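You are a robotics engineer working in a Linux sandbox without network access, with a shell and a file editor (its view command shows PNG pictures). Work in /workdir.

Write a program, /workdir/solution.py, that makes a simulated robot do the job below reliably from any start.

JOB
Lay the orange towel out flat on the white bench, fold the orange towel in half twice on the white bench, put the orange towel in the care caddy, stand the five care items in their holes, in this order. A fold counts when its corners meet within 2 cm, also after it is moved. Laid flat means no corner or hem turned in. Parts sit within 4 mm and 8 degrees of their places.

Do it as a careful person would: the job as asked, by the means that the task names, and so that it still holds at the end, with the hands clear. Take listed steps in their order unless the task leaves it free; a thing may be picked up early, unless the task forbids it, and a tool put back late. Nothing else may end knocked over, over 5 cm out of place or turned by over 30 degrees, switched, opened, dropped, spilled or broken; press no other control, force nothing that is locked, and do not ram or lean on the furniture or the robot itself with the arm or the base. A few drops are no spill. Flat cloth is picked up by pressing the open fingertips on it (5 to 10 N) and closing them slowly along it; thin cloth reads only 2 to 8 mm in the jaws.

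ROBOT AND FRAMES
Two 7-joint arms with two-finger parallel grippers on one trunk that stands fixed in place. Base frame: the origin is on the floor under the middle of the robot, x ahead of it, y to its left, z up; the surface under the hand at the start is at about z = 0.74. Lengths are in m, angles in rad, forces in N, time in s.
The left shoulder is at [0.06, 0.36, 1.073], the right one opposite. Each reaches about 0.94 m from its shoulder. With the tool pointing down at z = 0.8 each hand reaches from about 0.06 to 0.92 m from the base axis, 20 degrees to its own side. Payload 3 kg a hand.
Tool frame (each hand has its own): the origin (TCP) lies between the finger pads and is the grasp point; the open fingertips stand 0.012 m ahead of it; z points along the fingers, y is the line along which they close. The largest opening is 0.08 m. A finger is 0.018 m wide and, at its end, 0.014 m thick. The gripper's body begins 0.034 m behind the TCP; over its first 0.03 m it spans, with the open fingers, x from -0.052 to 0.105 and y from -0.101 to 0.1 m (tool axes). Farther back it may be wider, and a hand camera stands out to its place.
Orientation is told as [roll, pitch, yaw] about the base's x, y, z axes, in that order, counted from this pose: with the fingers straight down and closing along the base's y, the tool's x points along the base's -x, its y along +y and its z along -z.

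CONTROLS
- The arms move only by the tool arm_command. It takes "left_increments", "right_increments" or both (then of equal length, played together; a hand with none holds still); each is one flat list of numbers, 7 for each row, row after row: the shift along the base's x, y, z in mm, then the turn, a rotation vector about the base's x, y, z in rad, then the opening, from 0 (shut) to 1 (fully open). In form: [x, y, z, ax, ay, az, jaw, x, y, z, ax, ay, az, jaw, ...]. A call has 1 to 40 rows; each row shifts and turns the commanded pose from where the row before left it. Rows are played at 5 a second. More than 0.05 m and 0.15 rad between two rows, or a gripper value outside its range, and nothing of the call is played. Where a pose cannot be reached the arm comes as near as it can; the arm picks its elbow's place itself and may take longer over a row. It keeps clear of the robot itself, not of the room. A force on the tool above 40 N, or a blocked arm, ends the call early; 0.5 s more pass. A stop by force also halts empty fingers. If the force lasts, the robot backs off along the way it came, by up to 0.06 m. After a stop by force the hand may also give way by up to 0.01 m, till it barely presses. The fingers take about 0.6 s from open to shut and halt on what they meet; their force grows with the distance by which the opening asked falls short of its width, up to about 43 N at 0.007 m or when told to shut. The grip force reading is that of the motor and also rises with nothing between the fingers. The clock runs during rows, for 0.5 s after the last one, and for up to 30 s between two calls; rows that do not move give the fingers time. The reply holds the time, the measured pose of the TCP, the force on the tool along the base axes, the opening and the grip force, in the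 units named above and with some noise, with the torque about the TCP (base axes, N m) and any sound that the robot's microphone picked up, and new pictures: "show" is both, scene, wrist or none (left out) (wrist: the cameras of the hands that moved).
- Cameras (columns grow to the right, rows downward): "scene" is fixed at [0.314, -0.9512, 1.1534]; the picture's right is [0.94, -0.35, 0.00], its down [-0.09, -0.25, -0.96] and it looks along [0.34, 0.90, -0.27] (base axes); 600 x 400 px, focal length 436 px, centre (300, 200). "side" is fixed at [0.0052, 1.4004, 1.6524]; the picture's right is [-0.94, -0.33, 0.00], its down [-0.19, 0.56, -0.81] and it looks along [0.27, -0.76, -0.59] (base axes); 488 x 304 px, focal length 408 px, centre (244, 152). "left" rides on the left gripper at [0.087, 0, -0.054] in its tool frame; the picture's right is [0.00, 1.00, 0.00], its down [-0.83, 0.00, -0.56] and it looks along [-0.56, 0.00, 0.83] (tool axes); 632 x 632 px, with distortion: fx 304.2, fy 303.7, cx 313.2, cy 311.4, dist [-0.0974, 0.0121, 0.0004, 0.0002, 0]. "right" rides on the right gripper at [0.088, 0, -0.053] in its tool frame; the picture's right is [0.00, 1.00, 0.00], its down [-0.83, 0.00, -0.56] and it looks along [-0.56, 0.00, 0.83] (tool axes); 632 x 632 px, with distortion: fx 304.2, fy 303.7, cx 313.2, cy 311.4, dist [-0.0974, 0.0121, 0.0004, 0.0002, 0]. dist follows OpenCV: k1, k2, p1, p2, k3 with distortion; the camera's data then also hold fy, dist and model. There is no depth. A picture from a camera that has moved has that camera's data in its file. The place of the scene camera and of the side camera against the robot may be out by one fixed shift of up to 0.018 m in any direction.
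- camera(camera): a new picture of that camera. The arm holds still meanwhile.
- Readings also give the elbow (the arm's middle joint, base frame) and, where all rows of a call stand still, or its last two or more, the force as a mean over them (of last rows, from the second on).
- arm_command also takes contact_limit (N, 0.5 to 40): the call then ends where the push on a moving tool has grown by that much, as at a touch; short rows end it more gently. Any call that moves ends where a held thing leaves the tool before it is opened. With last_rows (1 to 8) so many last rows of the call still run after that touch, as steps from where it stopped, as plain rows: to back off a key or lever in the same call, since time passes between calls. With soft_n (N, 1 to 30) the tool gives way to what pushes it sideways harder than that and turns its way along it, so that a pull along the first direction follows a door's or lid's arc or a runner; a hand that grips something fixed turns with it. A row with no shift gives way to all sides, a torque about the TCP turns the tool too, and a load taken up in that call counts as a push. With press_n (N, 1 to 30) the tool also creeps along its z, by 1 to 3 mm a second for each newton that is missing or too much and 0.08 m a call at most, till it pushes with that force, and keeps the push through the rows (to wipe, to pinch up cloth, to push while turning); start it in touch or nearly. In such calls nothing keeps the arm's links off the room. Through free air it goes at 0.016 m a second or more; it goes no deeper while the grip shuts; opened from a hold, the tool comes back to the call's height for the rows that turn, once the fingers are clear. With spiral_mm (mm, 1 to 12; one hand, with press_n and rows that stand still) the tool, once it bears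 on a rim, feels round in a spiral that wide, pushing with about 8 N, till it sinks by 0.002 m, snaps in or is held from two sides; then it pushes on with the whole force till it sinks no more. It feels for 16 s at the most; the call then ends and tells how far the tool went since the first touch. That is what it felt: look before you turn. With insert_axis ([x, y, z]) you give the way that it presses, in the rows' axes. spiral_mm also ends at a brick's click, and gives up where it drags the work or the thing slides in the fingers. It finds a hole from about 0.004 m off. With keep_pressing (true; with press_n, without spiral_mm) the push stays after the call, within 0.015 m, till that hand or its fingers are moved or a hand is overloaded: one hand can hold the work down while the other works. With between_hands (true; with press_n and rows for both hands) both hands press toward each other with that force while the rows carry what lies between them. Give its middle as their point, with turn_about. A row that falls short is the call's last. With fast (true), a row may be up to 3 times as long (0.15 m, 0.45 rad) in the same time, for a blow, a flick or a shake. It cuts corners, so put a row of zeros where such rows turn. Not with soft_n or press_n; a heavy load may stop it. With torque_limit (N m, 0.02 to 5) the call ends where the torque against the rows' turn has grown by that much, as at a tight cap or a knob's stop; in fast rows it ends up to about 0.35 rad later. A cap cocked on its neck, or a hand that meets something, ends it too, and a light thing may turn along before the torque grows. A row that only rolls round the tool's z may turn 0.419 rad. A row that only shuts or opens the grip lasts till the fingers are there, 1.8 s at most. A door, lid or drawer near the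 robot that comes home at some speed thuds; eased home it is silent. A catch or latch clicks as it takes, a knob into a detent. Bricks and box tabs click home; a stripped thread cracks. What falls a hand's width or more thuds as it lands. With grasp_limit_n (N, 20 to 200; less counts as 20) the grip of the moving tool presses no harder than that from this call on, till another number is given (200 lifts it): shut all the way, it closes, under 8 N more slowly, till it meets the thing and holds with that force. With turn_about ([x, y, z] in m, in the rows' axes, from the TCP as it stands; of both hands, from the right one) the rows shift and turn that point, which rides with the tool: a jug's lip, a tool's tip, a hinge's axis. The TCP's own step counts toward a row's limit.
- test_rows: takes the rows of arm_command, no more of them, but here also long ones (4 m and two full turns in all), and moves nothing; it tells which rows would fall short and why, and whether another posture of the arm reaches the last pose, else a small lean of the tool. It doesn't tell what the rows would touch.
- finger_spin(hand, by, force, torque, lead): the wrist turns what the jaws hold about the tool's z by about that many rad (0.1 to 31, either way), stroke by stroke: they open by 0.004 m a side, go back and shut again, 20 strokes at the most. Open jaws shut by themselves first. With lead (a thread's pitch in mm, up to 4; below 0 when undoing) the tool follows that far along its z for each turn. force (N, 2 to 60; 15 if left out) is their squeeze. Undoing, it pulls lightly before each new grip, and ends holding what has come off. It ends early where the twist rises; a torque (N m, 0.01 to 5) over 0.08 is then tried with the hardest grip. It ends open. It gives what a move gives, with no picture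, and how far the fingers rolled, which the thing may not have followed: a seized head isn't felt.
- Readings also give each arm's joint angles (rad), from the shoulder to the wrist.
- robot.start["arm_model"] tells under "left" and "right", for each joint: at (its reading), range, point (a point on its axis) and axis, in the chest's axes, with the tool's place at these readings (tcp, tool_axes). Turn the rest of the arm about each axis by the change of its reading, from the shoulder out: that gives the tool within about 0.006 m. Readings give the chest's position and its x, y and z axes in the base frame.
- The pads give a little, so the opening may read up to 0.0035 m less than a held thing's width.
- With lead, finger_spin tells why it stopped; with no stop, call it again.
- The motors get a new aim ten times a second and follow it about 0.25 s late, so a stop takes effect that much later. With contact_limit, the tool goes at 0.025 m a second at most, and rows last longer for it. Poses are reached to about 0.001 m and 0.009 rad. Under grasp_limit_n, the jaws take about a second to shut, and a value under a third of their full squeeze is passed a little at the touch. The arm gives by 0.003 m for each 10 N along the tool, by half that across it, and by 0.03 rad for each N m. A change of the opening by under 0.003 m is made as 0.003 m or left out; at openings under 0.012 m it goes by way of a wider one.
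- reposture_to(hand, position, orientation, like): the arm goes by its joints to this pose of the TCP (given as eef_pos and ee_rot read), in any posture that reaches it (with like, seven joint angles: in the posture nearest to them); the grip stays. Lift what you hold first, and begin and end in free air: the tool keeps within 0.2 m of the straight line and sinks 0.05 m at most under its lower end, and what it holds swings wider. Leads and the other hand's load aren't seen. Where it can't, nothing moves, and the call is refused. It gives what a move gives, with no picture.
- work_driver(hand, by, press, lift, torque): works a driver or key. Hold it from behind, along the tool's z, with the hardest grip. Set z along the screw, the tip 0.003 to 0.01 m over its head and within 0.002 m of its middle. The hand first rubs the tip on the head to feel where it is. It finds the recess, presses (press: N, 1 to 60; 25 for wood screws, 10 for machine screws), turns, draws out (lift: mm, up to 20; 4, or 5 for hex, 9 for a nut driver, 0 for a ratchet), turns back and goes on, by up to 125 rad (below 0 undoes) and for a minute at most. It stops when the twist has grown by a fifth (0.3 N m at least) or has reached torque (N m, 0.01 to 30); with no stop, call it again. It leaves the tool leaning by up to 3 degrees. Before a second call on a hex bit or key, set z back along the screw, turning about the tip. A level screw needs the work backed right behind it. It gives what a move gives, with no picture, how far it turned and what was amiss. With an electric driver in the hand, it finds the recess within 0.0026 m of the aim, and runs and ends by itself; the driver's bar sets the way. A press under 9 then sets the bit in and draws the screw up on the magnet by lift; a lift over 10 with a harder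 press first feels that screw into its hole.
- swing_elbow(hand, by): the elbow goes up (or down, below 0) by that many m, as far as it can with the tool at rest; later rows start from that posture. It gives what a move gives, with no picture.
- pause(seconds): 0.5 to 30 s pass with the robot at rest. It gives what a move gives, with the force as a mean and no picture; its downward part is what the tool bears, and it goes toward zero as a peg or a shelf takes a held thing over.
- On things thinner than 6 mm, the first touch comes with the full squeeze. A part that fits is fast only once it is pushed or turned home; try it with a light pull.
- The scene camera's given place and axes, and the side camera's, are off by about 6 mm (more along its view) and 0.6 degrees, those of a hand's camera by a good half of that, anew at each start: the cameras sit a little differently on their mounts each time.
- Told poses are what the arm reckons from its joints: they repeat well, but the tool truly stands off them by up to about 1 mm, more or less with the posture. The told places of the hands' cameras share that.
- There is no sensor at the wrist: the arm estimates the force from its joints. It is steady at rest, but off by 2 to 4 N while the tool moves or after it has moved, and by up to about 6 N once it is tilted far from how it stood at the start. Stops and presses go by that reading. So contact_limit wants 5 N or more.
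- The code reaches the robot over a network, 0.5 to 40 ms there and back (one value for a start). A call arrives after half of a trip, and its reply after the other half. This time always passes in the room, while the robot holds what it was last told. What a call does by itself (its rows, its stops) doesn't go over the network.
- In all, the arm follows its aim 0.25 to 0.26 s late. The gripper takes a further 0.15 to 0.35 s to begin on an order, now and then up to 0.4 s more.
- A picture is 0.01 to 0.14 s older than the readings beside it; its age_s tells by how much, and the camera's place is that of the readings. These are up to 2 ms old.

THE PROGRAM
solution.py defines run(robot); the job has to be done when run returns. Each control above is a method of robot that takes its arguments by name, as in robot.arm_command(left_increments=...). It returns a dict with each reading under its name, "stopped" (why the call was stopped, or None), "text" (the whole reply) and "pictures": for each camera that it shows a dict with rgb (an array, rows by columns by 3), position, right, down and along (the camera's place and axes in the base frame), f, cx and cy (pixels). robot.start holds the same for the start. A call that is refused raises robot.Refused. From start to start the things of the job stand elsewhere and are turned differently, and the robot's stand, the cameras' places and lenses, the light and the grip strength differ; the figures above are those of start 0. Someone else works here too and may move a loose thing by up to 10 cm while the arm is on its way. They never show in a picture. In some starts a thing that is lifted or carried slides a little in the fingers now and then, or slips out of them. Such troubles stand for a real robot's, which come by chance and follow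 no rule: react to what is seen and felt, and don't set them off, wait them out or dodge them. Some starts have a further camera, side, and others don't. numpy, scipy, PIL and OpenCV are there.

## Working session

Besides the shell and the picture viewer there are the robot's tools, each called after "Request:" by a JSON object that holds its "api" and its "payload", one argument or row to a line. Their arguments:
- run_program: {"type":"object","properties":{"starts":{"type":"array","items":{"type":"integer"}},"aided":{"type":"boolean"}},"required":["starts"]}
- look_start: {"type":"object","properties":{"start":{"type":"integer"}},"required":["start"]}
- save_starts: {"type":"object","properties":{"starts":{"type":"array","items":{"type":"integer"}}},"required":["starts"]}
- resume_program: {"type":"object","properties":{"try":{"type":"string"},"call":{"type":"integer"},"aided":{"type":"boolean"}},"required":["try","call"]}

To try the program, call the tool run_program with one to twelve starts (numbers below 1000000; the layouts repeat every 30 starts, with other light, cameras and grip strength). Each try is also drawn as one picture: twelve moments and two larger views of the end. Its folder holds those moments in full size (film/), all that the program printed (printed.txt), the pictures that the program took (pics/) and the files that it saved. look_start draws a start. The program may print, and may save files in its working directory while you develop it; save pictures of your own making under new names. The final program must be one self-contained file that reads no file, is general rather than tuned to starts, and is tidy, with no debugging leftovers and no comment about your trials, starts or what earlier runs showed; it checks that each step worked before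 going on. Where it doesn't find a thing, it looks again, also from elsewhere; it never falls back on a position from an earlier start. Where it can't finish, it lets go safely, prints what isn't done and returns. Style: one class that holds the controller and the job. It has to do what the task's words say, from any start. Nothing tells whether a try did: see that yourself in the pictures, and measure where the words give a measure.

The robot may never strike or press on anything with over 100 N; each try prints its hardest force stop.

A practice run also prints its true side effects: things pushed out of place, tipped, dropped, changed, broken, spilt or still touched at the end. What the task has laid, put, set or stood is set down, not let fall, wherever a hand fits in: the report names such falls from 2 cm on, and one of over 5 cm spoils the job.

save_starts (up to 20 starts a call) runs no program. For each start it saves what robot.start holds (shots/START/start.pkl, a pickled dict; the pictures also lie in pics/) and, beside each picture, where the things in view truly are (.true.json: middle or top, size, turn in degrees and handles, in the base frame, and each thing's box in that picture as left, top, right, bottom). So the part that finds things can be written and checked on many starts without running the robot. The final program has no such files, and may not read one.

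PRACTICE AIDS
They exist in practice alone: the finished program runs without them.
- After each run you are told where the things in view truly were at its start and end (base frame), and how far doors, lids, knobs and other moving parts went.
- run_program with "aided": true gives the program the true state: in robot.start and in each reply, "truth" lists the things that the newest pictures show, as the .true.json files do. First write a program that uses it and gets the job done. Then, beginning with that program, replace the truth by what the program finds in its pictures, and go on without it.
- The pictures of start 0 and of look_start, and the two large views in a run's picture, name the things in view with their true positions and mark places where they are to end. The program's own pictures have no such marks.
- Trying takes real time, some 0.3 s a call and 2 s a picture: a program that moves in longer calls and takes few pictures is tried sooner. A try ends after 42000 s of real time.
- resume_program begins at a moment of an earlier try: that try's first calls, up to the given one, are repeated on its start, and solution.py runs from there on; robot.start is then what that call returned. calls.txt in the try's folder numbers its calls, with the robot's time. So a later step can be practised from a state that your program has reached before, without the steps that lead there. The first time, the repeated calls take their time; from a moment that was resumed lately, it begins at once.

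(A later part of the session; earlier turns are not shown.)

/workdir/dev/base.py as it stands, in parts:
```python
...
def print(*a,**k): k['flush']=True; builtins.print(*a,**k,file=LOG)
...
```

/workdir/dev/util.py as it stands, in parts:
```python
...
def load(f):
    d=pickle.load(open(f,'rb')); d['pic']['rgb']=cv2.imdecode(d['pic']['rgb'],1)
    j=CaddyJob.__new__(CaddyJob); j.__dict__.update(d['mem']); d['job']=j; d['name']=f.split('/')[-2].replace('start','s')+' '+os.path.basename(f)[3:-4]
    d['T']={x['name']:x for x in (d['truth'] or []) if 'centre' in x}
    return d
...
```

```bash
cd /workdir/dev; cat p3_fold.py p9_tail.py
```

```text
    # ------------------------------------------------------------------ folding and stowing

    def hem_middle(self, hand, near, far):
        """The grip at the middle of a short hem, by a picture from straight above it; None if the hem has moved."""
        hem = unit(far["apex"] - near["apex"])
        inside = -SIDE[hand] * perp(hem)
        spot = (near["apex"] + far["apex"]) / 2
        self.twist[hand], self.jaw[hand] = 0.0, PINCH_GAP
        self.travel(hand, self.aloft(hand, spot + 0.04 * inside, BENCH_Z + 0.2, self.facing(hand, spot, inside)))
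        outline, ends = self.outline(self.snap(hand), spot, 0.2), []
        for corner in (near, far) if outline is not None else ():
            close = outline[np.linalg.norm(outline - corner["apex"], axis=1) < 0.03]
            if len(close):
                ends.append(close[np.abs(cross(hem, close - close[np.argmin(close @ corner["inward"])])) < 0.02])
        if len(ends) < 2:
            return None
        along = (np.percentile(ends[0] @ hem, 10) + np.percentile(ends[1] @ hem, 90)) / 2
        across = np.median(outline[np.linalg.norm(outline - spot, axis=1) < 0.04] @ inside)
        return (along + 0.002) * hem + (across + FROM_CORNER) * inside, inside, None

    def fold_lengthwise(self, outline):
        """Both hands pinch up the towel's long middle line, so that its halves hang together, and lay it down so."""
        near_left, near_right, far_right, far_left = self.corners(outline)
        grips = {"left": self.hem_middle("left", near_left, far_left),
                 "right": self.hem_middle("right", near_right, far_right)}
        if not all(grip and self.can_pinch(h, grip) and self.hover(h, grip) for h, grip in grips.items()):
            return False
        for _ in range(3):
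            self.pinch({h: grip for h, grip in grips.items() if not self.holds_cloth(h)})
            if all(self.holds_cloth(h) for h in HANDS):
                break
        else:
            return False
        end = (0.43, self.place_for_towel()[1] - FROM_CORNER)
        if not self.spread(self.apart(), TOWEL_SHORT / 2 - 0.006, end, -1):
            return False
        self.let_go(HANDS)
        return True

    @staticmethod
    def ends_of(outline):
        """The middles of the folded towel's right and left end, and its widths there."""
        along = perp(toward(wrap(np.radians(cv2.minAreaRect((outline / PIXEL).astype(np.float32))[2]), np.pi / 2)))
        u, v = outline @ along, outline @ perp(along)
        middles, widths = [], []
        for depth in (u - u.min(), u.max() - u):
            sides = v[np.abs(depth - min(0.035, depth.max() / 2)) < 0.01]
            middle = (sides.max() + sides.min()) / 2
            end = u[(depth < depth.max() / 2) & (np.abs(v - middle) < 0.35 * np.ptp(sides))]
            middles.append((np.median(end) if len(end) else u[np.argmin(depth)]) * along + middle * perp(along))
            widths.append(np.ptp(sides))
        return *middles, widths

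    def end_now(self, picture, middle, way):
        """Where a close picture shows the towel's colour to end, going that way near a point; or None."""
        steps = np.arange(-0.045, 0.04, PIXEL)
        points = middle + steps[:, None, None] * way + np.arange(-0.04, 0.04, 0.002)[:, None] * perp(way)
        pixels = self.pixels(picture, np.dstack([points, np.full(points.shape[:2], BENCH_Z + 0.003)]))
        colours = np.log(picture["rgb"][pixels[..., 1], pixels[..., 0]] + 4.0)
        cloth = np.median(colours[:10], axis=(0, 1))
        unlike = np.median(np.abs(colours - cloth).max(2), axis=1)
        end = np.argmax(np.cumsum(0.25 - np.minimum(unlike, 0.5)))
        return middle + steps[end] * way if cloth[0] - cloth[2] > 0.44 and end < len(steps) - 5 else None

    def slide_to_edge(self, outline, layers):
        """Slides the folded towel until its right end juts over the bench's edge; the middles of its ends, or None."""
        right, left, _ = self.ends_of(outline)
        length = dist(right, left)
        for _ in range(5):
            way = unit(left - right)
            right, yaw = left - length * way, heading(-perp(way))
            right = self.end_now(self.look_down("right", right, 0.2), right, -way)
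            if right is None:
                return None
            pull = (right[1] - self.right_y + OVERHANG) / way[1]
            if abs(pull) < 0.0035:
                return right, left
            spot = right + (0.06 - min(pull, 0)) * way
            self.jaw["right"] = PINCH_GAP
            self.travel("right", pose(spot, BENCH_Z + 0.07, yaw), BENCH_Z + 0.1)
            if self.go("right", pose(spot, BENCH_Z + TIP + 0.012 + LAYER * layers, yaw), step=0.02, rest=1):
                self.press(["right"], layers)
                self.go("right", self.here("right") - np.r_[(pull + 0.002 * np.sign(pull)) * way, 0, 0, 0, 0], step=0.008)
            self.go("right", self.raised("right", 0.06), step=0.02)
            right, left, _ = self.ends_of(self.look_at_towel())
        return None

    def take_end(self, right, way, gap, thickest):
        """Takes the end that juts over the edge by its faces, with level fingers; the lower one strokes it up."""
        edge = right + (self.right_y - right[1]) / way[1] * way

        def at(out, z, lean=1.57):
            return pose(edge - (TIP + out) * way, BENCH_Z + z, heading(-perp(way)), lean * way)

        self.jaw["right"] = gap
        if not self.travel("right", at(0.05, 0.12, 1.2)):
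            return False
        for out, stroke in ((0.0035, 0.0025), (0.002, 0.005), (0.002, 0.001)):
            if (self.go("right", at(0.035, gap / 2 - 0.017), step=0.03)
                    and self.go("right", at(out, gap / 2 - 0.017), step=0.008, contact_limit=8)
                    and self.go("right", at(out + stroke, gap / 2 + 0.002), step=0.006)
                    and self.play({"right": [[0, 0, -1000 * (gap - 0.012) / 8, 0, 0, 0, opening]
                                             for opening in np.linspace(gap, 0.012, 5)[1:]]})):
                self.set_jaws(["right"], 0.0)
            if self.jaw["right"] == 0 and 0.0022 < self.width("right") < thickest:
                return True
            self.set_jaws(["right"], gap)
            self.go("right", at(0.035, 0.006), step=0.015)
        self.go("right", at(0.05, 0.15, 1.2), step=0.03)
        return False

    def fold_across(self, outline):
        """The right hand carries the right end of the strip over to the left one, which it keeps in sight."""
        ends = self.slide_to_edge(outline, 2)
        if ends is None:
            return False
        way = unit(ends[1] - ends[0])
        right, left = ends - 0.024 * perp(way)      # held nearer to its two corners, they cannot curl under
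        if not self.take_end(right, way, 0.044, 0.0036):
            return False
        start = self.here("right")
        flap = (start[:2] - right) @ way + 0.0165

        def carry(origin, *marks):
            return self.go("right", *(pose(origin + shift * way, BENCH_Z + z, start[5], lean * way)
                                      for shift, z, lean in marks), step=0.018, rest=1) and self.holds_cloth("right")

        if not carry(start[:2], (0.01, 0.05, 1.1), (0.035, 0.075, 0.6), (0.08, 0.105, 0.2), (0.18, 0.15, 0.0)):
            return False
        left = self.end_now(self.snap("right"), left - 0.003 * perp(way), way)
        if left is None or not (carry(left - flap * way, (-0.09, 0.12, 0.0), (-0.053, 0.075, 0.0))
                                and carry(left - flap * way, (-0.01, 0.045, -0.1), (0.0, 0.024, 0.0))):
            return False
        self.let_go(["right"])
        return True

    def seams(self, picture, outline, z, margin):
        """The points where the towel's top shows a hem or a fold, farther than `margin` inside its outline."""
        low, high = outline.min(0) - 0.01, outline.max(0) + 0.01
        shade = np.log(self.top_down(picture, low, high, z)[..., 0].astype(np.float32) + 4)
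        lines = np.abs(cv2.GaussianBlur(shade, (0, 0), 2.5) - cv2.GaussianBlur(shade, (0, 0), 1.2))
        cloth = cv2.fillPoly(np.zeros(shade.shape, np.uint8), [np.rint((outline - low)[:, ::-1] / PIXEL).astype(np.int32)], 1)
        inside = PIXEL * cv2.distanceTransform(cloth, cv2.DIST_L2, 3) > margin
        found = inside & (lines > max(0.035, 8 * np.median(lines[inside])))
        labels, stats = cv2.connectedComponentsWithStats(found.astype(np.uint8))[1:3]
        return low + PIXEL * np.argwhere(found & (stats[labels, 4] >= 8))

    def inspect(self, folds):
        """The outline of the folded towel if it has the size that it should, else None; and the seams on its top."""
        z = BENCH_Z + LAYER * 2 * folds
        self.park("left")
        picture = self.look_down("right", self.look_at_towel().mean(0), 0.3)
        outline = self.outline(picture, z=z)
        if outline is None:
            return None, ()
        sides = PIXEL * np.sort(cv2.minAreaRect((outline / PIXEL).astype(np.float32))[1])
        if np.abs(sides - [TOWEL_SHORT / 2, TOWEL_LONG / folds]).max() > 0.018 or self.area(outline) < 0.9 * sides.prod():
            return None, ()
        return outline, self.seams(picture, outline, z, 0.026 / folds)

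    def layers_meet(self, corner, layers):
        """Whether a picture from straight above a corner shows no layer that stops short of it or is turned in."""
        z = BENCH_Z + LAYER * layers
        picture = self.look_over("right", np.r_[corner["apex"], z], 0.0)
        outline = self.outline(picture, corner["apex"], 0.07, z)
        if outline is None or self.tip_at(outline, np.argmin(outline @ corner["inward"]), slice(18, 45))["blunt"] > 0.012:
            return False
        seams = self.seams(picture, outline, z, 0.009 if layers == 2 else 0.014)
        return not (np.linalg.norm(seams - corner["apex"], axis=1) < 0.05).any()

    def neaten(self, corner, layers):
        """Brushes and pats a corner of the folded towel down until its layers are seen to meet."""
        start, spot, end = (corner["apex"] + inside * corner["inward"] for inside in (0.065, 0.018, 0.003))
        for _ in range(2):
            self.brush(start, end, [0.0015 + 0.0025 * layers] * 2)
            pat = [pose(spot, BENCH_Z + z, self.here("right")[5]) for z in (0.05, TIP + 0.018)]
            if self.go("right", *pat, step=0.02, rest=1):
                self.press(["right"], layers)
            if self.layers_meet(corner, layers):
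                return True
        return False

    def turn_back_ears(self):
        """Brushes flat what has flopped over at the packet's open end; its outline if its four corners then meet."""
        for stroke in range(4):
            outline, seams = self.inspect(2)
            if outline is None or len(seams) == 0:
                return outline
            creased, *_, loose = self.corners(outline)
            depths = (seams - creased["apex"]) @ unit(creased["inward"] + [0.3, 0])
            if stroke > 1 and depths.max() < 0.07:      # the crease may stay a little arched
                return outline
            corner = min((creased, loose), key=lambda one: dist(one["apex"], seams.mean(0)))
            tip = seams[np.argmax(depths if corner is creased else (seams - loose["apex"]) @ loose["inward"])]
            way = unit(corner["apex"] - tip)
            self.brush(tip - 0.02 * way, corner["apex"] + 0.01 * way, (0.0115, 0.0145, 0.0145, 0.022, 0.03))
        return None

    def stow(self, outline):
        """Takes the packet by its fold, lets it hang straight, trails it over the rack and lays it in the compartment."""
        self.look_for_caddy()
        self.park("left", far=True)
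        ends = self.slide_to_edge(outline, 4)
        if ends is None:
            return False
        way = unit(ends[1] - ends[0])
        if not self.take_end(ends[0], way, 0.056, 0.015):
            return False
        at, yaw = self.here("right"), heading(perp(self.caddy["along"]))
        lift = [pose(at[:2] + shift * way, BENCH_Z + z, at[5], lean * way)
                for shift, z, lean in ((0.0, 0.05, 1.1), (0.04, 0.16, 0.3), (0.12, 0.26, 0.0))]
        lay = [self.aloft("right", self.caddy_point(along, 0), BENCH_Z + z, yaw) for along, z in (
            (0.2, 0.26), (0.2, 0.207), (0.1, 0.182), (0.02, 0.123), (-0.052, 0.072), (-0.08, 0.055), (-0.08, 0.034))]
        for poses, step in ((lift, 0.02), (lay[:2], 0.025), (lay[2:], 0.015)):
            self.go("right", *poses, step=step, rest=3)
            if not self.holds_cloth("right"):
                return False
        self.let_go(["right"])
        return True

    def lies_stowed(self):
        """Whether the towel is seen to lie in the compartment, neatly folded."""
        outline, seams = self.inspect(2)
        if outline is None or len(seams):
            return False
        offsets, along = outline - self.caddy_point(-0.03, 0), self.caddy["along"]
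        return (np.abs(offsets @ along).max() < 0.126 and np.abs(cross(along, offsets)).max() < 0.116
                and self.layers_meet(self.corners(outline)[3], 7))

    def fold_and_stow(self):
        """Takes the towel from flat to stowed; False where a step doesn't pass its check."""
        if not self.fold_lengthwise(self.lay_flat()):
            return False
        outline, seams = self.inspect(1)
        if outline is None or len(seams) or not all(self.neaten(corner, 2) for corner in self.corners(outline)[2:]):
            return False
        outline = self.turn_back_ears() if self.fold_across(outline) else None
        return outline is not None and self.neaten(self.corners(outline)[3], 4) and self.stow(outline) and self.lies_stowed()


    # ------------------------------------------------------------------ the job

    def withdraw(self):
        """Sets down whatever the hands still hold and takes them clear of the bench."""
        if self.caddy is not None:
            for hand in HANDS:
                if self.jaw[hand] == 0 and self.width(hand) > 0.015:
                    self.set_down(hand, 0.085)
            self.put_down()
        for hand in HANDS:
            self.park(hand, far=True)

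    def run(self):
        to_do = ["lay the towel flat, fold it twice and put it in the caddy", "stand the care items in their holes"]
        try:
            self.survey()
            if not any(self.fold_and_stow() for _ in range(6)):
                raise RuntimeError("the folds did not come out neat")
            del to_do[0]
            self.stand_items()
            to_do = ["leave the towel neatly folded"]
            if not self.lies_stowed():
                raise RuntimeError("it no longer looks so, and cannot be folded anew past the standing items")
            print("Done: the folded towel is in the caddy and the five care items stand in their holes.")
        except Exception as reason:     # whatever went wrong, the hands still have to let go safely
            print(f"Not done: {'; '.join(to_do)} ({reason}).")
        with suppress(self.robot.Refused):
            self.withdraw()


def run(robot):
    CaddyJob(robot).run()
```

```bash
cd /workdir/dev; cat p5_items.py
```

```text
    # ------------------------------------------------------------------ the care items in pictures

    @staticmethod
    def ring(width, square, centre=(0.0, 0.0), length=None):
        """Points round a circle or a rectangle, with their outward normals: rows of x, y, nx, ny."""
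        if not square:
            normals = toward(np.arange(32) * np.pi / 16).T
            return np.c_[centre + normals * width / 2, normals]
        half = np.array([length or width, width]) / 2
        normals = np.repeat([[1.0, 0.0], [0.0, 1.0], [-1.0, 0.0], [0.0, -1.0]], 8, axis=0)
        sideways = np.abs(normals[:, ::-1]) * np.tile(np.linspace(-0.8, 0.8, 8), 4)[:, None]
        return np.c_[centre + (normals + sideways) * half, normals]

    def fit_edges(self, picture, shape, z, xy, reach, angles):
        """Lays a shape's edges on those in the picture, within `reach` of xy: place, angle and how well they agree."""
        cell = 0.0005
        low = np.asarray(xy) - (np.linalg.norm(shape[:, :2], axis=1).max() + reach + 0.012)
        view = np.log(self.top_down(picture, low, 2 * np.asarray(xy) - low, z, cell=cell).astype(np.float32) + 12)

        def best(blur, xy, reach, step, angles):
            slopes = np.stack(np.gradient(cv2.GaussianBlur(view, (0, 0), blur), axis=(0, 1)), -1) * blur
            shifts = np.arange(-reach, reach + step / 2, step)
            places = xy + np.stack(np.meshgrid(shifts, shifts), -1).reshape(-1, 2)
            found = []
            for angle in angles:
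                turn = np.array([toward(angle), perp(toward(angle))])
                cells = np.rint((places[:, None] + shape[:, :2] @ turn - low) / cell).astype(int)
                across = np.einsum("pkcn,kn->pkc", slopes[cells[..., 0], cells[..., 1]], shape[:, 2:] @ turn)
                strength = np.linalg.norm(across, axis=2)
                scores = (strength / (strength + 0.05)).mean(1)
                found.append((scores.max(), angle, places[scores.argmax()]))
            return max(found, key=lambda one: one[0])

        _, angle, xy = best(2.5, xy, reach, 0.001, angles)
        spacing = angles[1] - angles[0] if len(angles) > 1 else 0.0
        score, angle, xy = best(1.3, xy, 0.001, 0.00025, np.unique(angle + spacing * np.linspace(-0.8, 0.8, 9)))
        return xy, angle, score

    def hole(self, item):
        return self.caddy_point(HOLE_ALONG, item.hole[0])

    def in_caddy(self, point, start=-CADDY_SIZE[0] / 2):
        """Whether a point lies over the caddy, and farther along it than `start`."""
        offset, along = point[:2] - self.caddy["middle"], self.caddy["along"]
        return start < offset @ along < CADDY_SIZE[0] / 2 + 0.007 and abs(cross(along, offset)) < CADDY_SIZE[1] / 2 + 0.005

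    def find_rack(self, picture):
        """Corrects the caddy's place by the rims of the holes and the rack's long sides."""
        near, far = np.subtract(RACK_ALONG, HOLE_ALONG)
        sides = [(x, y, 1.0, 0.0) for x in (near, far) for y in np.linspace(-0.1, 0.1, 20)]
        shape = np.vstack([self.ring(item.hole[1], item.square, (0.0, item.hole[0])) for item in ITEMS] + [sides])
        xy, angle, score = self.fit_edges(picture, shape, RACK_Z, self.caddy_point(HOLE_ALONG, 0), 0.012,
                                          heading(self.caddy["along"]) + np.linspace(-0.06, 0.06, 7))
        if score < 0.25:
            return False
        self.caddy = {"middle": xy - HOLE_ALONG * toward(angle), "along": toward(angle)}
        return True

    def coloured(self, picture, low, high):
        """The pixels, clear of the fingers, whose log(red / green), log(blue / green) and log(brightness) lie in a range."""
        tone = np.log(self.balanced(picture))
        colours = np.dstack([tone[..., 0] - tone[..., 1], tone[..., 2] - tone[..., 1], tone.max(2)])
        match = ((colours > low) & (colours < high)).all(2)
        match[385:] = False
        return match

    def wood(self, picture):
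        return self.opened(self.coloured(picture, *WOOD), 5)

    def patches(self, picture, item):
        """How much each pixel looks like the middle of the item's telltale patch, and the best sight lines to it."""
        match = self.coloured(picture, item.low, item.high).astype(np.float32)
        size = picture["f"] * item.parts[-1][2] / (picture["position"][2] - BENCH_Z - item.mark)
        likeness = cv2.GaussianBlur(match, (0, 0), size / 3) - cv2.GaussianBlur(match, (0, 0), size)
        peaks = (likeness > 0.12) & (likeness >= cv2.dilate(likeness, np.ones((11, 11))))
        if item is BRUSH:
            peaks &= cv2.distanceTransform((~self.wood(picture)).astype(np.uint8), cv2.DIST_L2, 3) < 1.2 * size
        peaks = np.argwhere(peaks)[np.argsort(-likeness[peaks])]
        lines = self.sight_lines(picture, peaks[:, ::-1]) @ picture["axes"] if len(peaks) else np.zeros((0, 3))
        spots = picture["position"] + lines * (RACK_Z + item.mark - picture["position"][2]) / lines[:, 2:]
        return likeness, [unit(line) for line in lines[spots[:, 0] > self.near_x - 0.01][:12]]

    def has_handle(self, bristles, woods):
        """Whether two pictures show the brush's wooden handle, running from its bristles to where it can rest."""
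        ways = np.array([[*np.cos(slope) * toward(angle), np.sin(slope)] for angle in np.arange(36) * np.pi / 18
                         for slope in (-np.pi / 2, -1.0, -0.5, -0.25, 0.0, 0.25, 0.5)])
        feet = bristles[2] + BRUSH.mark * ways[:, 2]
        ways = ways[(feet > BENCH_Z - 0.012) & (feet < RACK_Z + 0.022)]
        points = bristles + ways[:, None] * np.linspace(0.025, 0.05, 6)[:, None]
        shares = [wood[tuple(self.pixels(picture, points).T[::-1])].mean(0) for picture, wood in woods]
        return bool((np.sort(shares, axis=0)[-2] > 0.8).any())

    def locate(self, item, pictures):
        """The place of the item's telltale patch, where sight lines from two pictures meet; or None."""
        seen = [(picture, *self.patches(picture, item)) for picture in pictures]
        found = []
        for (first, _, lines), (second, _, others) in combinations(seen, 2):
            for a, b in product(lines, others):
                s, t = np.linalg.lstsq(np.c_[a, -b], second["position"] - first["position"], rcond=None)[0]
                ends = first["position"] + s * a, second["position"] + t * b
                point = np.mean(ends, axis=0)
                if (dist(*ends) < 0.006 and BENCH_Z - 0.012 < point[2] < RACK_Z + item.mark + 0.01
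                        and point[0] > self.near_x - 0.03 and point[1] > self.right_y - 0.03):
                    votes = sorted(likeness[tuple(self.pixels(picture, point)[::-1])] for picture, likeness, _ in seen)
                    found.append((sum(votes[-3:]), point))
        points = [point for score, point in sorted(found, key=lambda one: -one[0]) if score > (0.4 if item is BRUSH else 0.7)]
        if item is BRUSH:       # much else is black too, and the bristles hardly show against the rack
            woods = [(picture, self.wood(picture)) for picture in pictures]
            points = (p for p in [np.r_[self.hole(item), FLOOR_Z + item.mark]] + points if self.has_handle(p, woods))
        return next(iter(points), None)

    def find_items(self):
        """The caddy and every item that can be found, looking from more places while one is missing."""
        self.park("right")
        pictures, places = [], {}
        views = ((0.2, 0.6), (0.13, 0.74), (0.22, 0.84), (0.3, 0.66), (0.12, 0.5), (0.16, 0.98), (0.4, 0.8), (0.15, 0.33))
        for dx, dy in views:
            pictures.append(self.look_down("left", (self.near_x + dx, self.right_y + dy), 0.4))
            if len(pictures) == 1 and not self.find_rack(pictures[0]):
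                self.look_for_caddy()
            if len(pictures) >= 3:
                found = {item: self.locate(item, pictures) for item in ITEMS if item not in places}
                places.update({item: point for item, point in found.items() if point is not None})
                if len(places) == len(ITEMS):
                    break
        return places

    def in_hole(self, item, mark):
        return dist(mark[:2], self.hole(item)) < 0.009 and abs(mark[2] - item.mark - FLOOR_Z) < 0.011

    @staticmethod
    def top_of(item, mark):
        """The top of an item if it stands: on the bench, on the stock board or on something higher."""
        foot = mark[2] - item.mark + 0.002
        return np.r_[mark[:2], (foot if foot > BOARD_Z + 0.007 else np.clip(foot, BENCH_Z, BOARD_Z)) + item.parts[-1][1]]

    def look_over(self, hand, point, yaw):
        """A picture from straight above a point, at about that yaw if the hand needn't lean for it."""
        camera = np.array([point[0], point[1], max(point[2] + 0.13, 0.95)])
        goals = []
        for turn in np.linspace(-2.0, 2.0, 9):
            tcp = camera.copy()
            for _ in range(4):
                goal = self.aloft(hand, tcp, tcp[2], yaw + turn)
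                tcp += camera - goal[:3] - axes_of(goal) @ CAMERA
            cramped = max(0.28 - dist(goal[:2], self.shoulder[OTHER[hand]][:2]), 0)
            goals.append((np.linalg.norm(goal[3:5]) + 0.05 * abs(turn) + 5 * cramped, goal))
        self.travel(hand, min(goals, key=lambda pair: pair[0])[1])
        return self.snap(hand)

    def look_at_item(self, hand, item, mark, yaw):
        """A close look: whether the item stands, the place of its top and its angle; None if it is not there."""
        top, (_, height, width) = self.top_of(item, mark), item.parts[-1]
        picture = self.look_over(hand, top, yaw)
        lines = self.patches(picture, item)[1]
        spots = [picture["position"] + line * (mark[2] - picture["position"][2]) / line[2] for line in lines]
        mark = next((spot for spot in spots if dist(spot, mark) < 0.025), mark)
        readings = []
        if mark[2] > BENCH_Z + item.mark - 0.018:
            angles = np.arange(18) * np.pi / 36 if item.square else [0.0]
            xy, angle, score = self.fit_edges(picture, self.ring(width, item.square), top[2] - 0.001, mark[:2], 0.011, angles)
            readings.append((score, True, np.r_[xy, top[2]], angle))
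        if mark[2] < BENCH_Z + item.mark - 0.004 or self.in_caddy(mark, RACK_ALONG[0] - 0.01):
            patch = height / 2 if len(item.parts) == 1 else height - 0.007
            z = max(mark[2] + 0.002 - (width / 2 if item.square else 0.0), BENCH_Z + width / 2)
            shape = np.vstack([self.ring(w, True, ((a + b) / 2 - patch, 0.0), b - a) for a, b, w in item.parts])
            xy, angle, score = self.fit_edges(picture, shape, z + (width / 2 if item.square else 0.0), mark[:2], 0.011,
                                              np.arange(72) * np.pi / 36)
            readings.append((score, False, np.r_[xy + (height - patch) * toward(angle), z], angle))
        score, *reading = max(readings, key=lambda one: one[0])
        return reading if score > 0.45 else None

    # ------------------------------------------------------------------ handling the care items

    def obstacles(self, places, but):
        """Points on the caddy's rim, on the rack's edge and on the other items."""
        points = [[*self.caddy_point(RACK_ALONG[0], y), RACK_Z] for y in np.linspace(-0.11, 0.11, 40)]
        for inset, share, side in product((0.0, 0.005), np.linspace(-1, 1, 50), (-1, 1)):
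            half = np.divide(CADDY_SIZE, 2) - inset
            points += [[*self.caddy_point(*half * way), BENCH_Z + CADDY_HEIGHT] for way in ((share, side), (side, share))]
        for item, mark in places.items():
            if item is not but:
                foot = min(self.top_of(item, mark)[2] - item.parts[-1][1], mark[2] - item.mark + 0.018)
                points += [[*p, foot + top] for _, top, width in item.parts
                           for p in self.ring(width, False, mark[:2])[::4, :2]]
        return np.array(points)

    @staticmethod
    def clearance(at, opening, points):
        """Room between points and the fingers, body and camera of a hand."""
        x, y, z = ((points - at[:3]) @ axes_of(at)).T
        fingers = np.max([np.abs(x) - 0.012, np.abs(y) - opening / 2 - 0.016 - 1.5 * np.maximum(-z - 0.008, 0), z - TIP], 0)
        body = np.max([-0.052 - x, x - 0.105, np.abs(y) - 0.1, z + 0.034], 0)
        return float(np.minimum(fingers, body).min())

    def hand_for(self, item, point):
        """The hand that can stand upright at the point; if both can, one that also gets to the item's hole."""
        def slack(hand, xy):
            return 0.245 - abs(self.stretch(hand, xy, point[2]) - 0.46)

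        return max(HANDS, key=lambda h: (slack(h, point) > 0, slack(h, self.hole(item)) > 0, h == "left", slack(h, point)))

    def grasp_pose(self, hand, item, top, places, angle=None):
        """The upright grasp with the most room round it, and that room. `angle` is that of a square item's sides."""
        middle = self.middle_yaw(hand, top)
        yaws = np.arange(-16, 16) * np.pi / 8 if angle is None else angle + np.arange(-5, 6) * np.pi / 2
        points = self.obstacles(places, item)
        grasps = [pose(top, top[2] - item.grip, yaw) for yaw in yaws if abs(yaw - middle) < 2.4]
        rooms = [self.clearance(at, item.parts[-1][2] + 0.024, points) for at in grasps]
        return max(zip(grasps, rooms), key=lambda pair: min(pair[1], 0.01) - 0.001 * abs(pair[0][5] - middle))

    def holds(self, hand, item):
        return self.jaw[hand] == 0 and any(abs(self.width(hand) - width) < 0.006 for _, _, width in item.parts)

    def release(self, hand):
        """Opens the fingers a little and draws them straight back."""
        self.set_jaws([hand], min(self.width(hand) + 0.014, OPEN))
        at = self.here(hand)
        back = at - np.r_[0.04 * axes_of(at)[:, 2], 0, 0, 0]
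        self.go(hand, back, back + [0, 0, 0.06, 0, 0, 0], step=0.02)

    def close_on(self, hand, item, at):
        """Goes in along the fingers, grips and lifts; False if the hand met something or holds nothing."""
        before = at - np.r_[0.03 * axes_of(at)[:, 2], 0, 0, 0]
        if self.go(hand, before + [0, 0, 0.02, 0, 0, 0], before, step=0.025):
            if not self.go(hand, at, step=0.004, contact_limit=7):      # the fingertips may have met what it lies on
                self.go(hand, self.raised(hand, 0.004))
            if dist(self.here(hand)[:3], at[:3]) < 0.012:
                self.set_jaws([hand], 0.0)
        if self.holds(hand, item):
            self.go(hand, self.raised(hand, 0.035), step=0.012)
        if not self.holds(hand, item):
            self.release(hand)
        return self.holds(hand, item)

    def set_down(self, hand, foot, yaw=None, tilt=0.0):
        """Puts the held item, whose foot is that far under the TCP, on the free bench right of the caddy."""
        xy = np.array([self.near_x + 0.2, self.wall_y() - 0.25] if tilt else [self.near_x + 0.12, self.wall_y() - 0.115])
        yaw = self.azimuth(hand, xy) - SIDE[hand] * np.pi / 2 if yaw is None else yaw
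        self.travel(hand, pose(xy, 0.87 + foot, yaw), 0.87 + foot)
        self.go(hand, *[tilted(xy, z + foot, yaw, tilt) for z in (0.85, BENCH_Z + 0.025)], step=0.03)
        if self.width(hand) > 0.01:
            self.go(hand, tilted(xy, BENCH_Z + TIP, yaw, tilt), step=0.005, contact_limit=6)
        self.release(hand)

    def draw_out(self, item, top, angle, points):
        """Presses the shut fingertips on a lying item that is hemmed in, and rolls or draws it to where there is room."""
        hand, height = self.hand_for(item, top), item.parts[-1][1]
        axis = top[:2] - np.outer(np.linspace(0, height, 5), toward(angle))
        at_edge = axis[:, 0].min() <= self.near_x + 0.07
        ways = [way for way in toward(angle + np.arange(8) * np.pi / 4).T if way[0] > 0 or not at_edge]
        way = max(ways, key=lambda way: np.sqrt(cdist(axis + 0.02 * way, points[:, :2]).min(1)).sum())
        presses = [pose(top[:2] - (height - (start + end) / 2) * toward(angle) + 0.003 * way, top[2] + width / 2 + TIP,
                        self.middle_yaw(hand, top) + turn)
                   for start, end, width in item.parts for turn in sorted(np.arange(-6, 7) * np.pi / 8, key=abs)]
        at = max(presses, key=lambda at: min(self.clearance(at - [0, 0, 0.005, 0, 0, 0], 0.0, points), 0.003))
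        self.park(OTHER[hand], far=True)
        self.jaw[hand] = 0.0
        if self.travel(hand, at + [0, 0, 0.08, 0, 0, 0], 0.93) and self.go(hand, at + [0, 0, 0.02, 0, 0, 0], step=0.02):
            self.go(hand, at - [0, 0, 0.014, 0, 0, 0], step=0.003, contact_limit=5)
            if self.here(hand)[2] > at[2] - 0.009:
                self.play({hand: [[*4 * way, 0, 0, 0, 0, 0]] * 8}, press_n=5)
        self.go(hand, self.raised(hand, 0.1), step=0.025)

    def set_upright(self, item, top, angle, places):
        """One step toward standing a lying item up: room is made, it is carried to the free bench, or it is turned."""
        height, points, options = item.parts[-1][1], self.obstacles(places, item), []
        if item.square and np.cos(angle) < 0:       # the two ends of a block are alike
            top, angle = top - np.r_[height * toward(angle), 0], angle + np.pi
        z = max(top[2] + 0.003, BENCH_Z + 0.017)
        # the hand, how far from the top it grips, whether it is turned round, and how far its fingers lean to the foot
        grasps = list(product(HANDS, (0.012, 0.04, height - 0.012), (0, 1), [0.0]))
        if top[0] > self.near_x + 0.08:
            grasps.append(("right", 0.009, 0, 0.65))
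        for hand, back, turned, lean in grasps:
            spot = top[:2] - back * toward(angle)
            middle = self.middle_yaw(hand, spot)
            at = tilted(spot, z, middle + wrap(angle + turned * np.pi - middle), -lean)
            opening = max(w for a, b, w in item.parts if a - 0.015 < height - back < b + 0.015) + 0.014
            room = self.clearance(at, opening, points)
            if (room > (0.003 if lean else -0.002) and abs(at[5] - middle) < 2.6
                    and 0.215 < self.stretch(hand, spot, z, at[3:5] @ toward(self.azimuth(hand, spot))) < 0.7):
                end = (height - back, None, np.pi / 2 - lean) if lean else (0.02, -SIDE[hand] * turned * np.pi)
                options.append((lean + min(room, 0.006) - 0.02 * abs(back - 0.04), hand, at, opening, end))
        for _, hand, at, opening, end in sorted(options, key=lambda option: -option[0])[:2]:
            self.park(OTHER[hand], far=True)
            self.jaw[hand] = opening
            if self.travel(hand, at + [0, 0, 0.14, 0, 0, 0], 0.93) and self.close_on(hand, item, at):
                self.set_down(hand, *end)
                return
            self.park(hand, far=True)
        self.draw_out(item, top, angle, points)

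    def insert(self, hand, item):
        """Carries the held item to the rack and lowers it into its hole; False if it doesn't get it in.

        Where the foot meets the rim it is lifted and tried a little aside: dragged, it would tilt or shift the caddy.
        """
        foot = item.parts[-1][1] - item.grip

        def over(xy, z):
            return self.aloft(hand, xy, z + foot, heading(self.caddy["along"]) - SIDE[hand] * np.pi / 2)

        self.travel(hand, over(self.caddy_point(0.065, -SIDE[hand] * 0.075), 0.85), 0.85 + foot)
        if not (self.holds(hand, item) and self.find_rack(self.snap(hand))):
            return False
        self.go(hand, over(self.hole(item), 0.85), step=0.025)
        level = RACK_Z + 0.012
        offsets = [(0.0015 * row, 0.0017 * (column + row % 2 / 2)) for row in range(-2, 3) for column in range(-3, 4)]
        for along, across in sorted(offsets, key=lambda offset: np.hypot(1.3 * offset[0], offset[1]))[:23]:
            spot = self.caddy_point(HOLE_ALONG + along, item.hole[0] + across)
            self.go(hand, over(spot, level + 0.004), step=0.025, rest=1)
            if not self.holds(hand, item):
                return False
            self.go(hand, over(spot, FLOOR_Z - 0.004), step=0.003, contact_limit=6)
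            level = self.here(hand)[2] - foot
            if level < RACK_Z - 0.008:
                self.play({hand: [[0] * 7] * 10}, press_n=8)
                if self.here(hand)[2] - foot < FLOOR_Z - 0.0055:        # it hangs askew, beside the hole
                    return False
                self.release(hand)
                return True
            self.go(hand, self.raised(hand, 0.004))
        return False

    def stand(self, item, places):
        """One go at an item; True if it was felt to sink into its hole."""
        top = self.top_of(item, places[item])
        hand = self.hand_for(item, top)
        self.park(OTHER[hand], far=True)
        self.jaw[hand] = item.parts[-1][2] + 0.024
        reading = self.look_at_item(hand, item, places[item], self.grasp_pose(hand, item, top, places)[0][5])
        if reading is None:
            return False
        stands, top, angle = reading
        if not stands:
            self.set_upright(item, top, angle, places)
        elif self.close_on(hand, item, self.grasp_pose(hand, item, top, places, angle if item.square else None)[0]):
            # what has fallen into the caddy may lean there, and is first stood on the bench
            if not self.in_caddy(top) and self.stretch(hand, self.hole(item), top[2]) < 0.705 and self.insert(hand, item):
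                return True
            if self.holds(hand, item):
                self.set_down(hand, item.parts[-1][1] - item.grip)
            else:
                self.release(hand)
        return False

    def turn_of(self, item, places):
        """Low for an item that is in the way of the others, then for one that stands with room round it."""
        mark = places[item]
        if self.in_caddy(mark) or mark[1] < self.caddy["middle"][1]:
            return 0
        top = self.top_of(item, mark)
        if mark[2] < BENCH_Z + item.mark - 0.012:
            return 3
        return 1 if self.grasp_pose(self.hand_for(item, top), item, top, places)[1] > 0.003 else 2

    def stand_items(self):
        """Stands the items in their holes and checks after each where they all are."""
        tries, seated = dict.fromkeys(ITEMS, 0), dict.fromkeys(ITEMS, False)
        while True:
            places = self.find_items()
            left = [item for item in ITEMS if not (seated[item] and item in places and self.in_hole(item, places[item]))]
            if not left:
                return
            choice = [item for item in left if item in places and tries[item] < 14]
            if not choice:
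                raise RuntimeError("not in its hole: " + ", ".join(item.name for item in left))
            item = min(choice, key=lambda item: (tries[item] // 7, self.turn_of(item, places)))
            tries[item] += 1
            seated[item] = self.stand(item, places)
```

View /workdir/start0/pics/000_side.png

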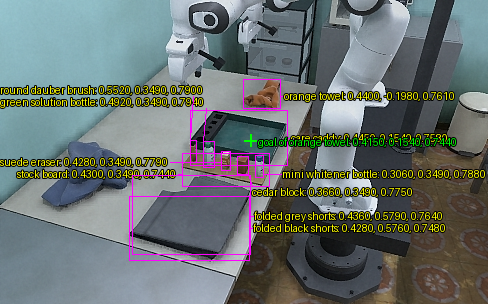

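```bash
cd /workdir; ls shots | head -40 | tr '\n' ' '; ls shots/$(ls shots | head -1) shots/$(ls shots | head -1)/pics; python3 - <<'E'
import json,glob
f=sorted(glob.glob('/workdir/shots/*/pics/*scene*.true.json'))
print(len(f))
d=json.load(open(f[0]))
print(json.dumps(d)[:1200])
E
```

```text
0 1 10 11 12 13 14 15 16 17 18 19 2 20 21 22 23 24 25 26 27 28 29 3 30 31 35 36 4 44 5 6 66 7 8 9 shots/0:
pics
start.pkl

shots/0/pics:
000_left.json
000_left.png
000_left.true.json
000_right.json
000_right.png
000_right.true.json
000_scene.json
000_scene.png
000_scene.true.json
000_side.json
000_side.png
000_side.true.json
36
{"time_s": 0.0, "things": [{"name": "orange towel", "centre": [0.44, -0.198, 0.761], "corners": [[0.373, -0.12, 0.746], [0.407, -0.303, 0.755], [0.451, -0.31, 0.747], [0.52, -0.112, 0.756]], "top_z": 0.806, "own_corners": [[0.451, -0.31, 0.747], [0.416, -0.243, 0.741], [0.533, -0.151, 0.754], [0.415, -0.204, 0.741]], "lies_open": 0.19, "box": [179, 264, 263, 340]}, {"name": "white bench", "top": [0.64, 0.179, 0.74], "size": [1.154, 0.78], "yaw": 90.0}, {"name": "care caddy", "top": [0.415, 0.154, 0.744], "size": [0.226, 0.246], "yaw": 90.0}, {"name": "green solution bottle", "centre": [0.492, 0.349, 0.794], "size": [0.036, 0.036, 0.092], "yaw": -90.0, "tilt": 0, "foot_top_z": [0.748, 0.84], "box": [199, 188, 212, 217]}, {"name": "mini whitener bottle", "centre": [0.306, 0.349, 0.788], "size": [0.027, 0.027, 0.08], "yaw": -90.0, "tilt": 0, "foot_top_z": [0.748, 0.828], "box": [135, 198, 146, 224]}, {"name": "round dauber brush", "centre": [0.552, 0.349, 0.79], "size": [0.021, 0.021, 0.085], "yaw": -90.0, "tilt": 0, "foot_top_z": [0.748, 0.833], "box": [221, 189, 228, 215]}, {"name": "suede eraser", "centre": [0.428, 0.349, 0.779], "size": [0.023, 0.023, 0.062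], "yaw": -90.0, "tilt":
```

```bash
cd /workdir; python3 - <<'E'
import json,glob,numpy as np
names=["green solution bottle","mini whitener bottle","round dauber brush","suede eraser","cedar block"]
for s in range(30):
    T={}
    for f in glob.glob(f'/workdir/shots/{s}/pics/*.true.json'):
        for t in json.load(open(f))['things']: T[t['name']]=t
    b=T['white bench']; near=b['top'][0]-0.39
    c=np.array(T['care caddy']['top'][:2])+[0.03,0]
    P=sorted([(T[n]['centre'][0],T[n]['centre'][1],n[:5]) for n in names if n in T])
    p=np.array(P[0][:2]); e=c+[-0.09,0.04]
    way=np.linspace(p,e,20)
    print(s, P[0][2], 'edge %.3f 2nd %.3f'%(p[0]-near,P[1][0]-near), 'rel',np.round(p-c,3),'caddy-near %.3f'%(c[0]-near),'clear %.3f'%min(np.linalg.norm(way-q[:2],axis=1).min() for q in P[1:]))
E
```

```text
Traceback (most recent call last):
  File "<stdin>", line 8, in <module>
KeyError: 'top'
```

```bash
cd /workdir; python3 - <<'E'
import json,glob,numpy as np
names=["green solution bottle","mini whitener bottle","round dauber brush","suede eraser","cedar block"]
for s in range(30):
    T={}
    for f in glob.glob(f'/workdir/shots/{s}/pics/*.true.json'):
        for t in json.load(open(f))['things']: T.setdefault(t['name'],{}).update(t)
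    b=T['white bench']; near=b['top'][0]-0.39
    c=np.array(T['care caddy']['top'][:2])+[0.03,0]
    P=sorted([(T[n]['centre'][0],T[n]['centre'][1],n[:5]) for n in names if n in T])
    p=np.array(P[0][:2]); e=c+[-0.09,0.04]
    way=np.linspace(p,e,20)
    print(s, P[0][2], 'edge %.3f 2nd %.3f'%(p[0]-near,P[1][0]-near), 'rel',np.round(p-c,3),'caddy-near %.3f'%(c[0]-near),'clear %.3f'%min(np.linalg.norm(way-q[:2],axis=1).min() for q in P[1:]))
E
```

```text
0 mini  edge 0.056 2nd 0.116 rel [-0.139  0.195] caddy-near 0.195 clear 0.057
1 mini  edge 0.056 2nd 0.116 rel [-0.139  0.195] caddy-near 0.195 clear 0.057
2 mini  edge 0.056 2nd 0.116 rel [-0.139  0.195] caddy-near 0.195 clear 0.057
3 mini  edge 0.056 2nd 0.116 rel [-0.139  0.195] caddy-near 0.195 clear 0.057
4 mini  edge 0.033 2nd 0.116 rel [-0.162  0.201] caddy-near 0.195 clear 0.073
5 mini  edge 0.035 2nd 0.116 rel [-0.16   0.171] caddy-near 0.195 clear 0.083
6 mini  edge 0.005 2nd 0.116 rel [-0.19   0.119] caddy-near 0.195 clear 0.128
7 mini  edge 0.056 2nd 0.116 rel [-0.139  0.195] caddy-near 0.195 clear 0.057
8 mini  edge 0.056 2nd 0.116 rel [-0.139  0.195] caddy-near 0.195 clear 0.057
9 mini  edge 0.056 2nd 0.116 rel [-0.139  0.195] caddy-near 0.195 clear 0.057
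10 mini  edge 0.035 2nd 0.116 rel [-0.16   0.151] caddy-near 0.195 clear 0.092
11 mini  edge 0.056 2nd 0.116 rel [-0.139  0.195] caddy-near 0.195 clear 0.057
12 mini  edge 0.056 2nd 0.116 rel [-0.139  0.195] caddy-near 0.195 clear 0.057
13 mini  edge 0.035 2nd 0.116 rel [-0.16   0.197] caddy-near 0.195 clear 0.073
14 cedar edge 0.032 2nd 0.056 rel [-0.163  0.152] caddy-near 0.195 clear 0.049
15 mini  edge 0.056 2nd 0.116 rel [-0.139  0.195] caddy-near 0.195 clear 0.057
16 mini  edge 0.056 2nd 0.116 rel [-0.139  0.195] caddy-near 0.195 clear 0.057
17 mini  edge 0.056 2nd 0.116 rel [-0.139  0.195] caddy-near 0.195 clear 0.057
18 mini  edge 0.056 2nd 0.116 rel [-0.139  0.195] caddy-near 0.195 clear 0.057
19 mini  edge 0.056 2nd 0.116 rel [-0.139  0.195] caddy-near 0.195 clear 0.057
20 mini  edge 0.056 2nd 0.116 rel [-0.139  0.195] caddy-near 0.195 clear 0.057
21 mini  edge 0.056 2nd 0.116 rel [-0.139  0.195] caddy-near 0.195 clear 0.057
22 mini  edge 0.056 2nd 0.116 rel [-0.139  0.195] caddy-near 0.195 clear 0.057
23 mini  edge 0.040 2nd 0.095 rel [-0.155  0.206] caddy-near 0.195 clear 0.048
24 mini  edge 0.056 2nd 0.116 rel [-0.139  0.195] caddy-near 0.195 clear 0.057
25 mini  edge 0.046 2nd 0.116 rel [-0.149  0.201] caddy-near 0.195 clear 0.064
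26 mini  edge 0.056 2nd 0.116 rel [-0.139  0.195] caddy-near 0.195 clear 0.057
27 mini  edge 0.056 2nd 0.116 rel [-0.139  0.195] caddy-near 0.195 clear 0.057
28 mini  edge 0.056 2nd 0.116 rel [-0.139  0.195] caddy-near 0.195 clear 0.057
29 mini  edge 0.056 2nd 0.116 rel [-0.139  0.195] caddy-near 0.195 clear 0.057
```

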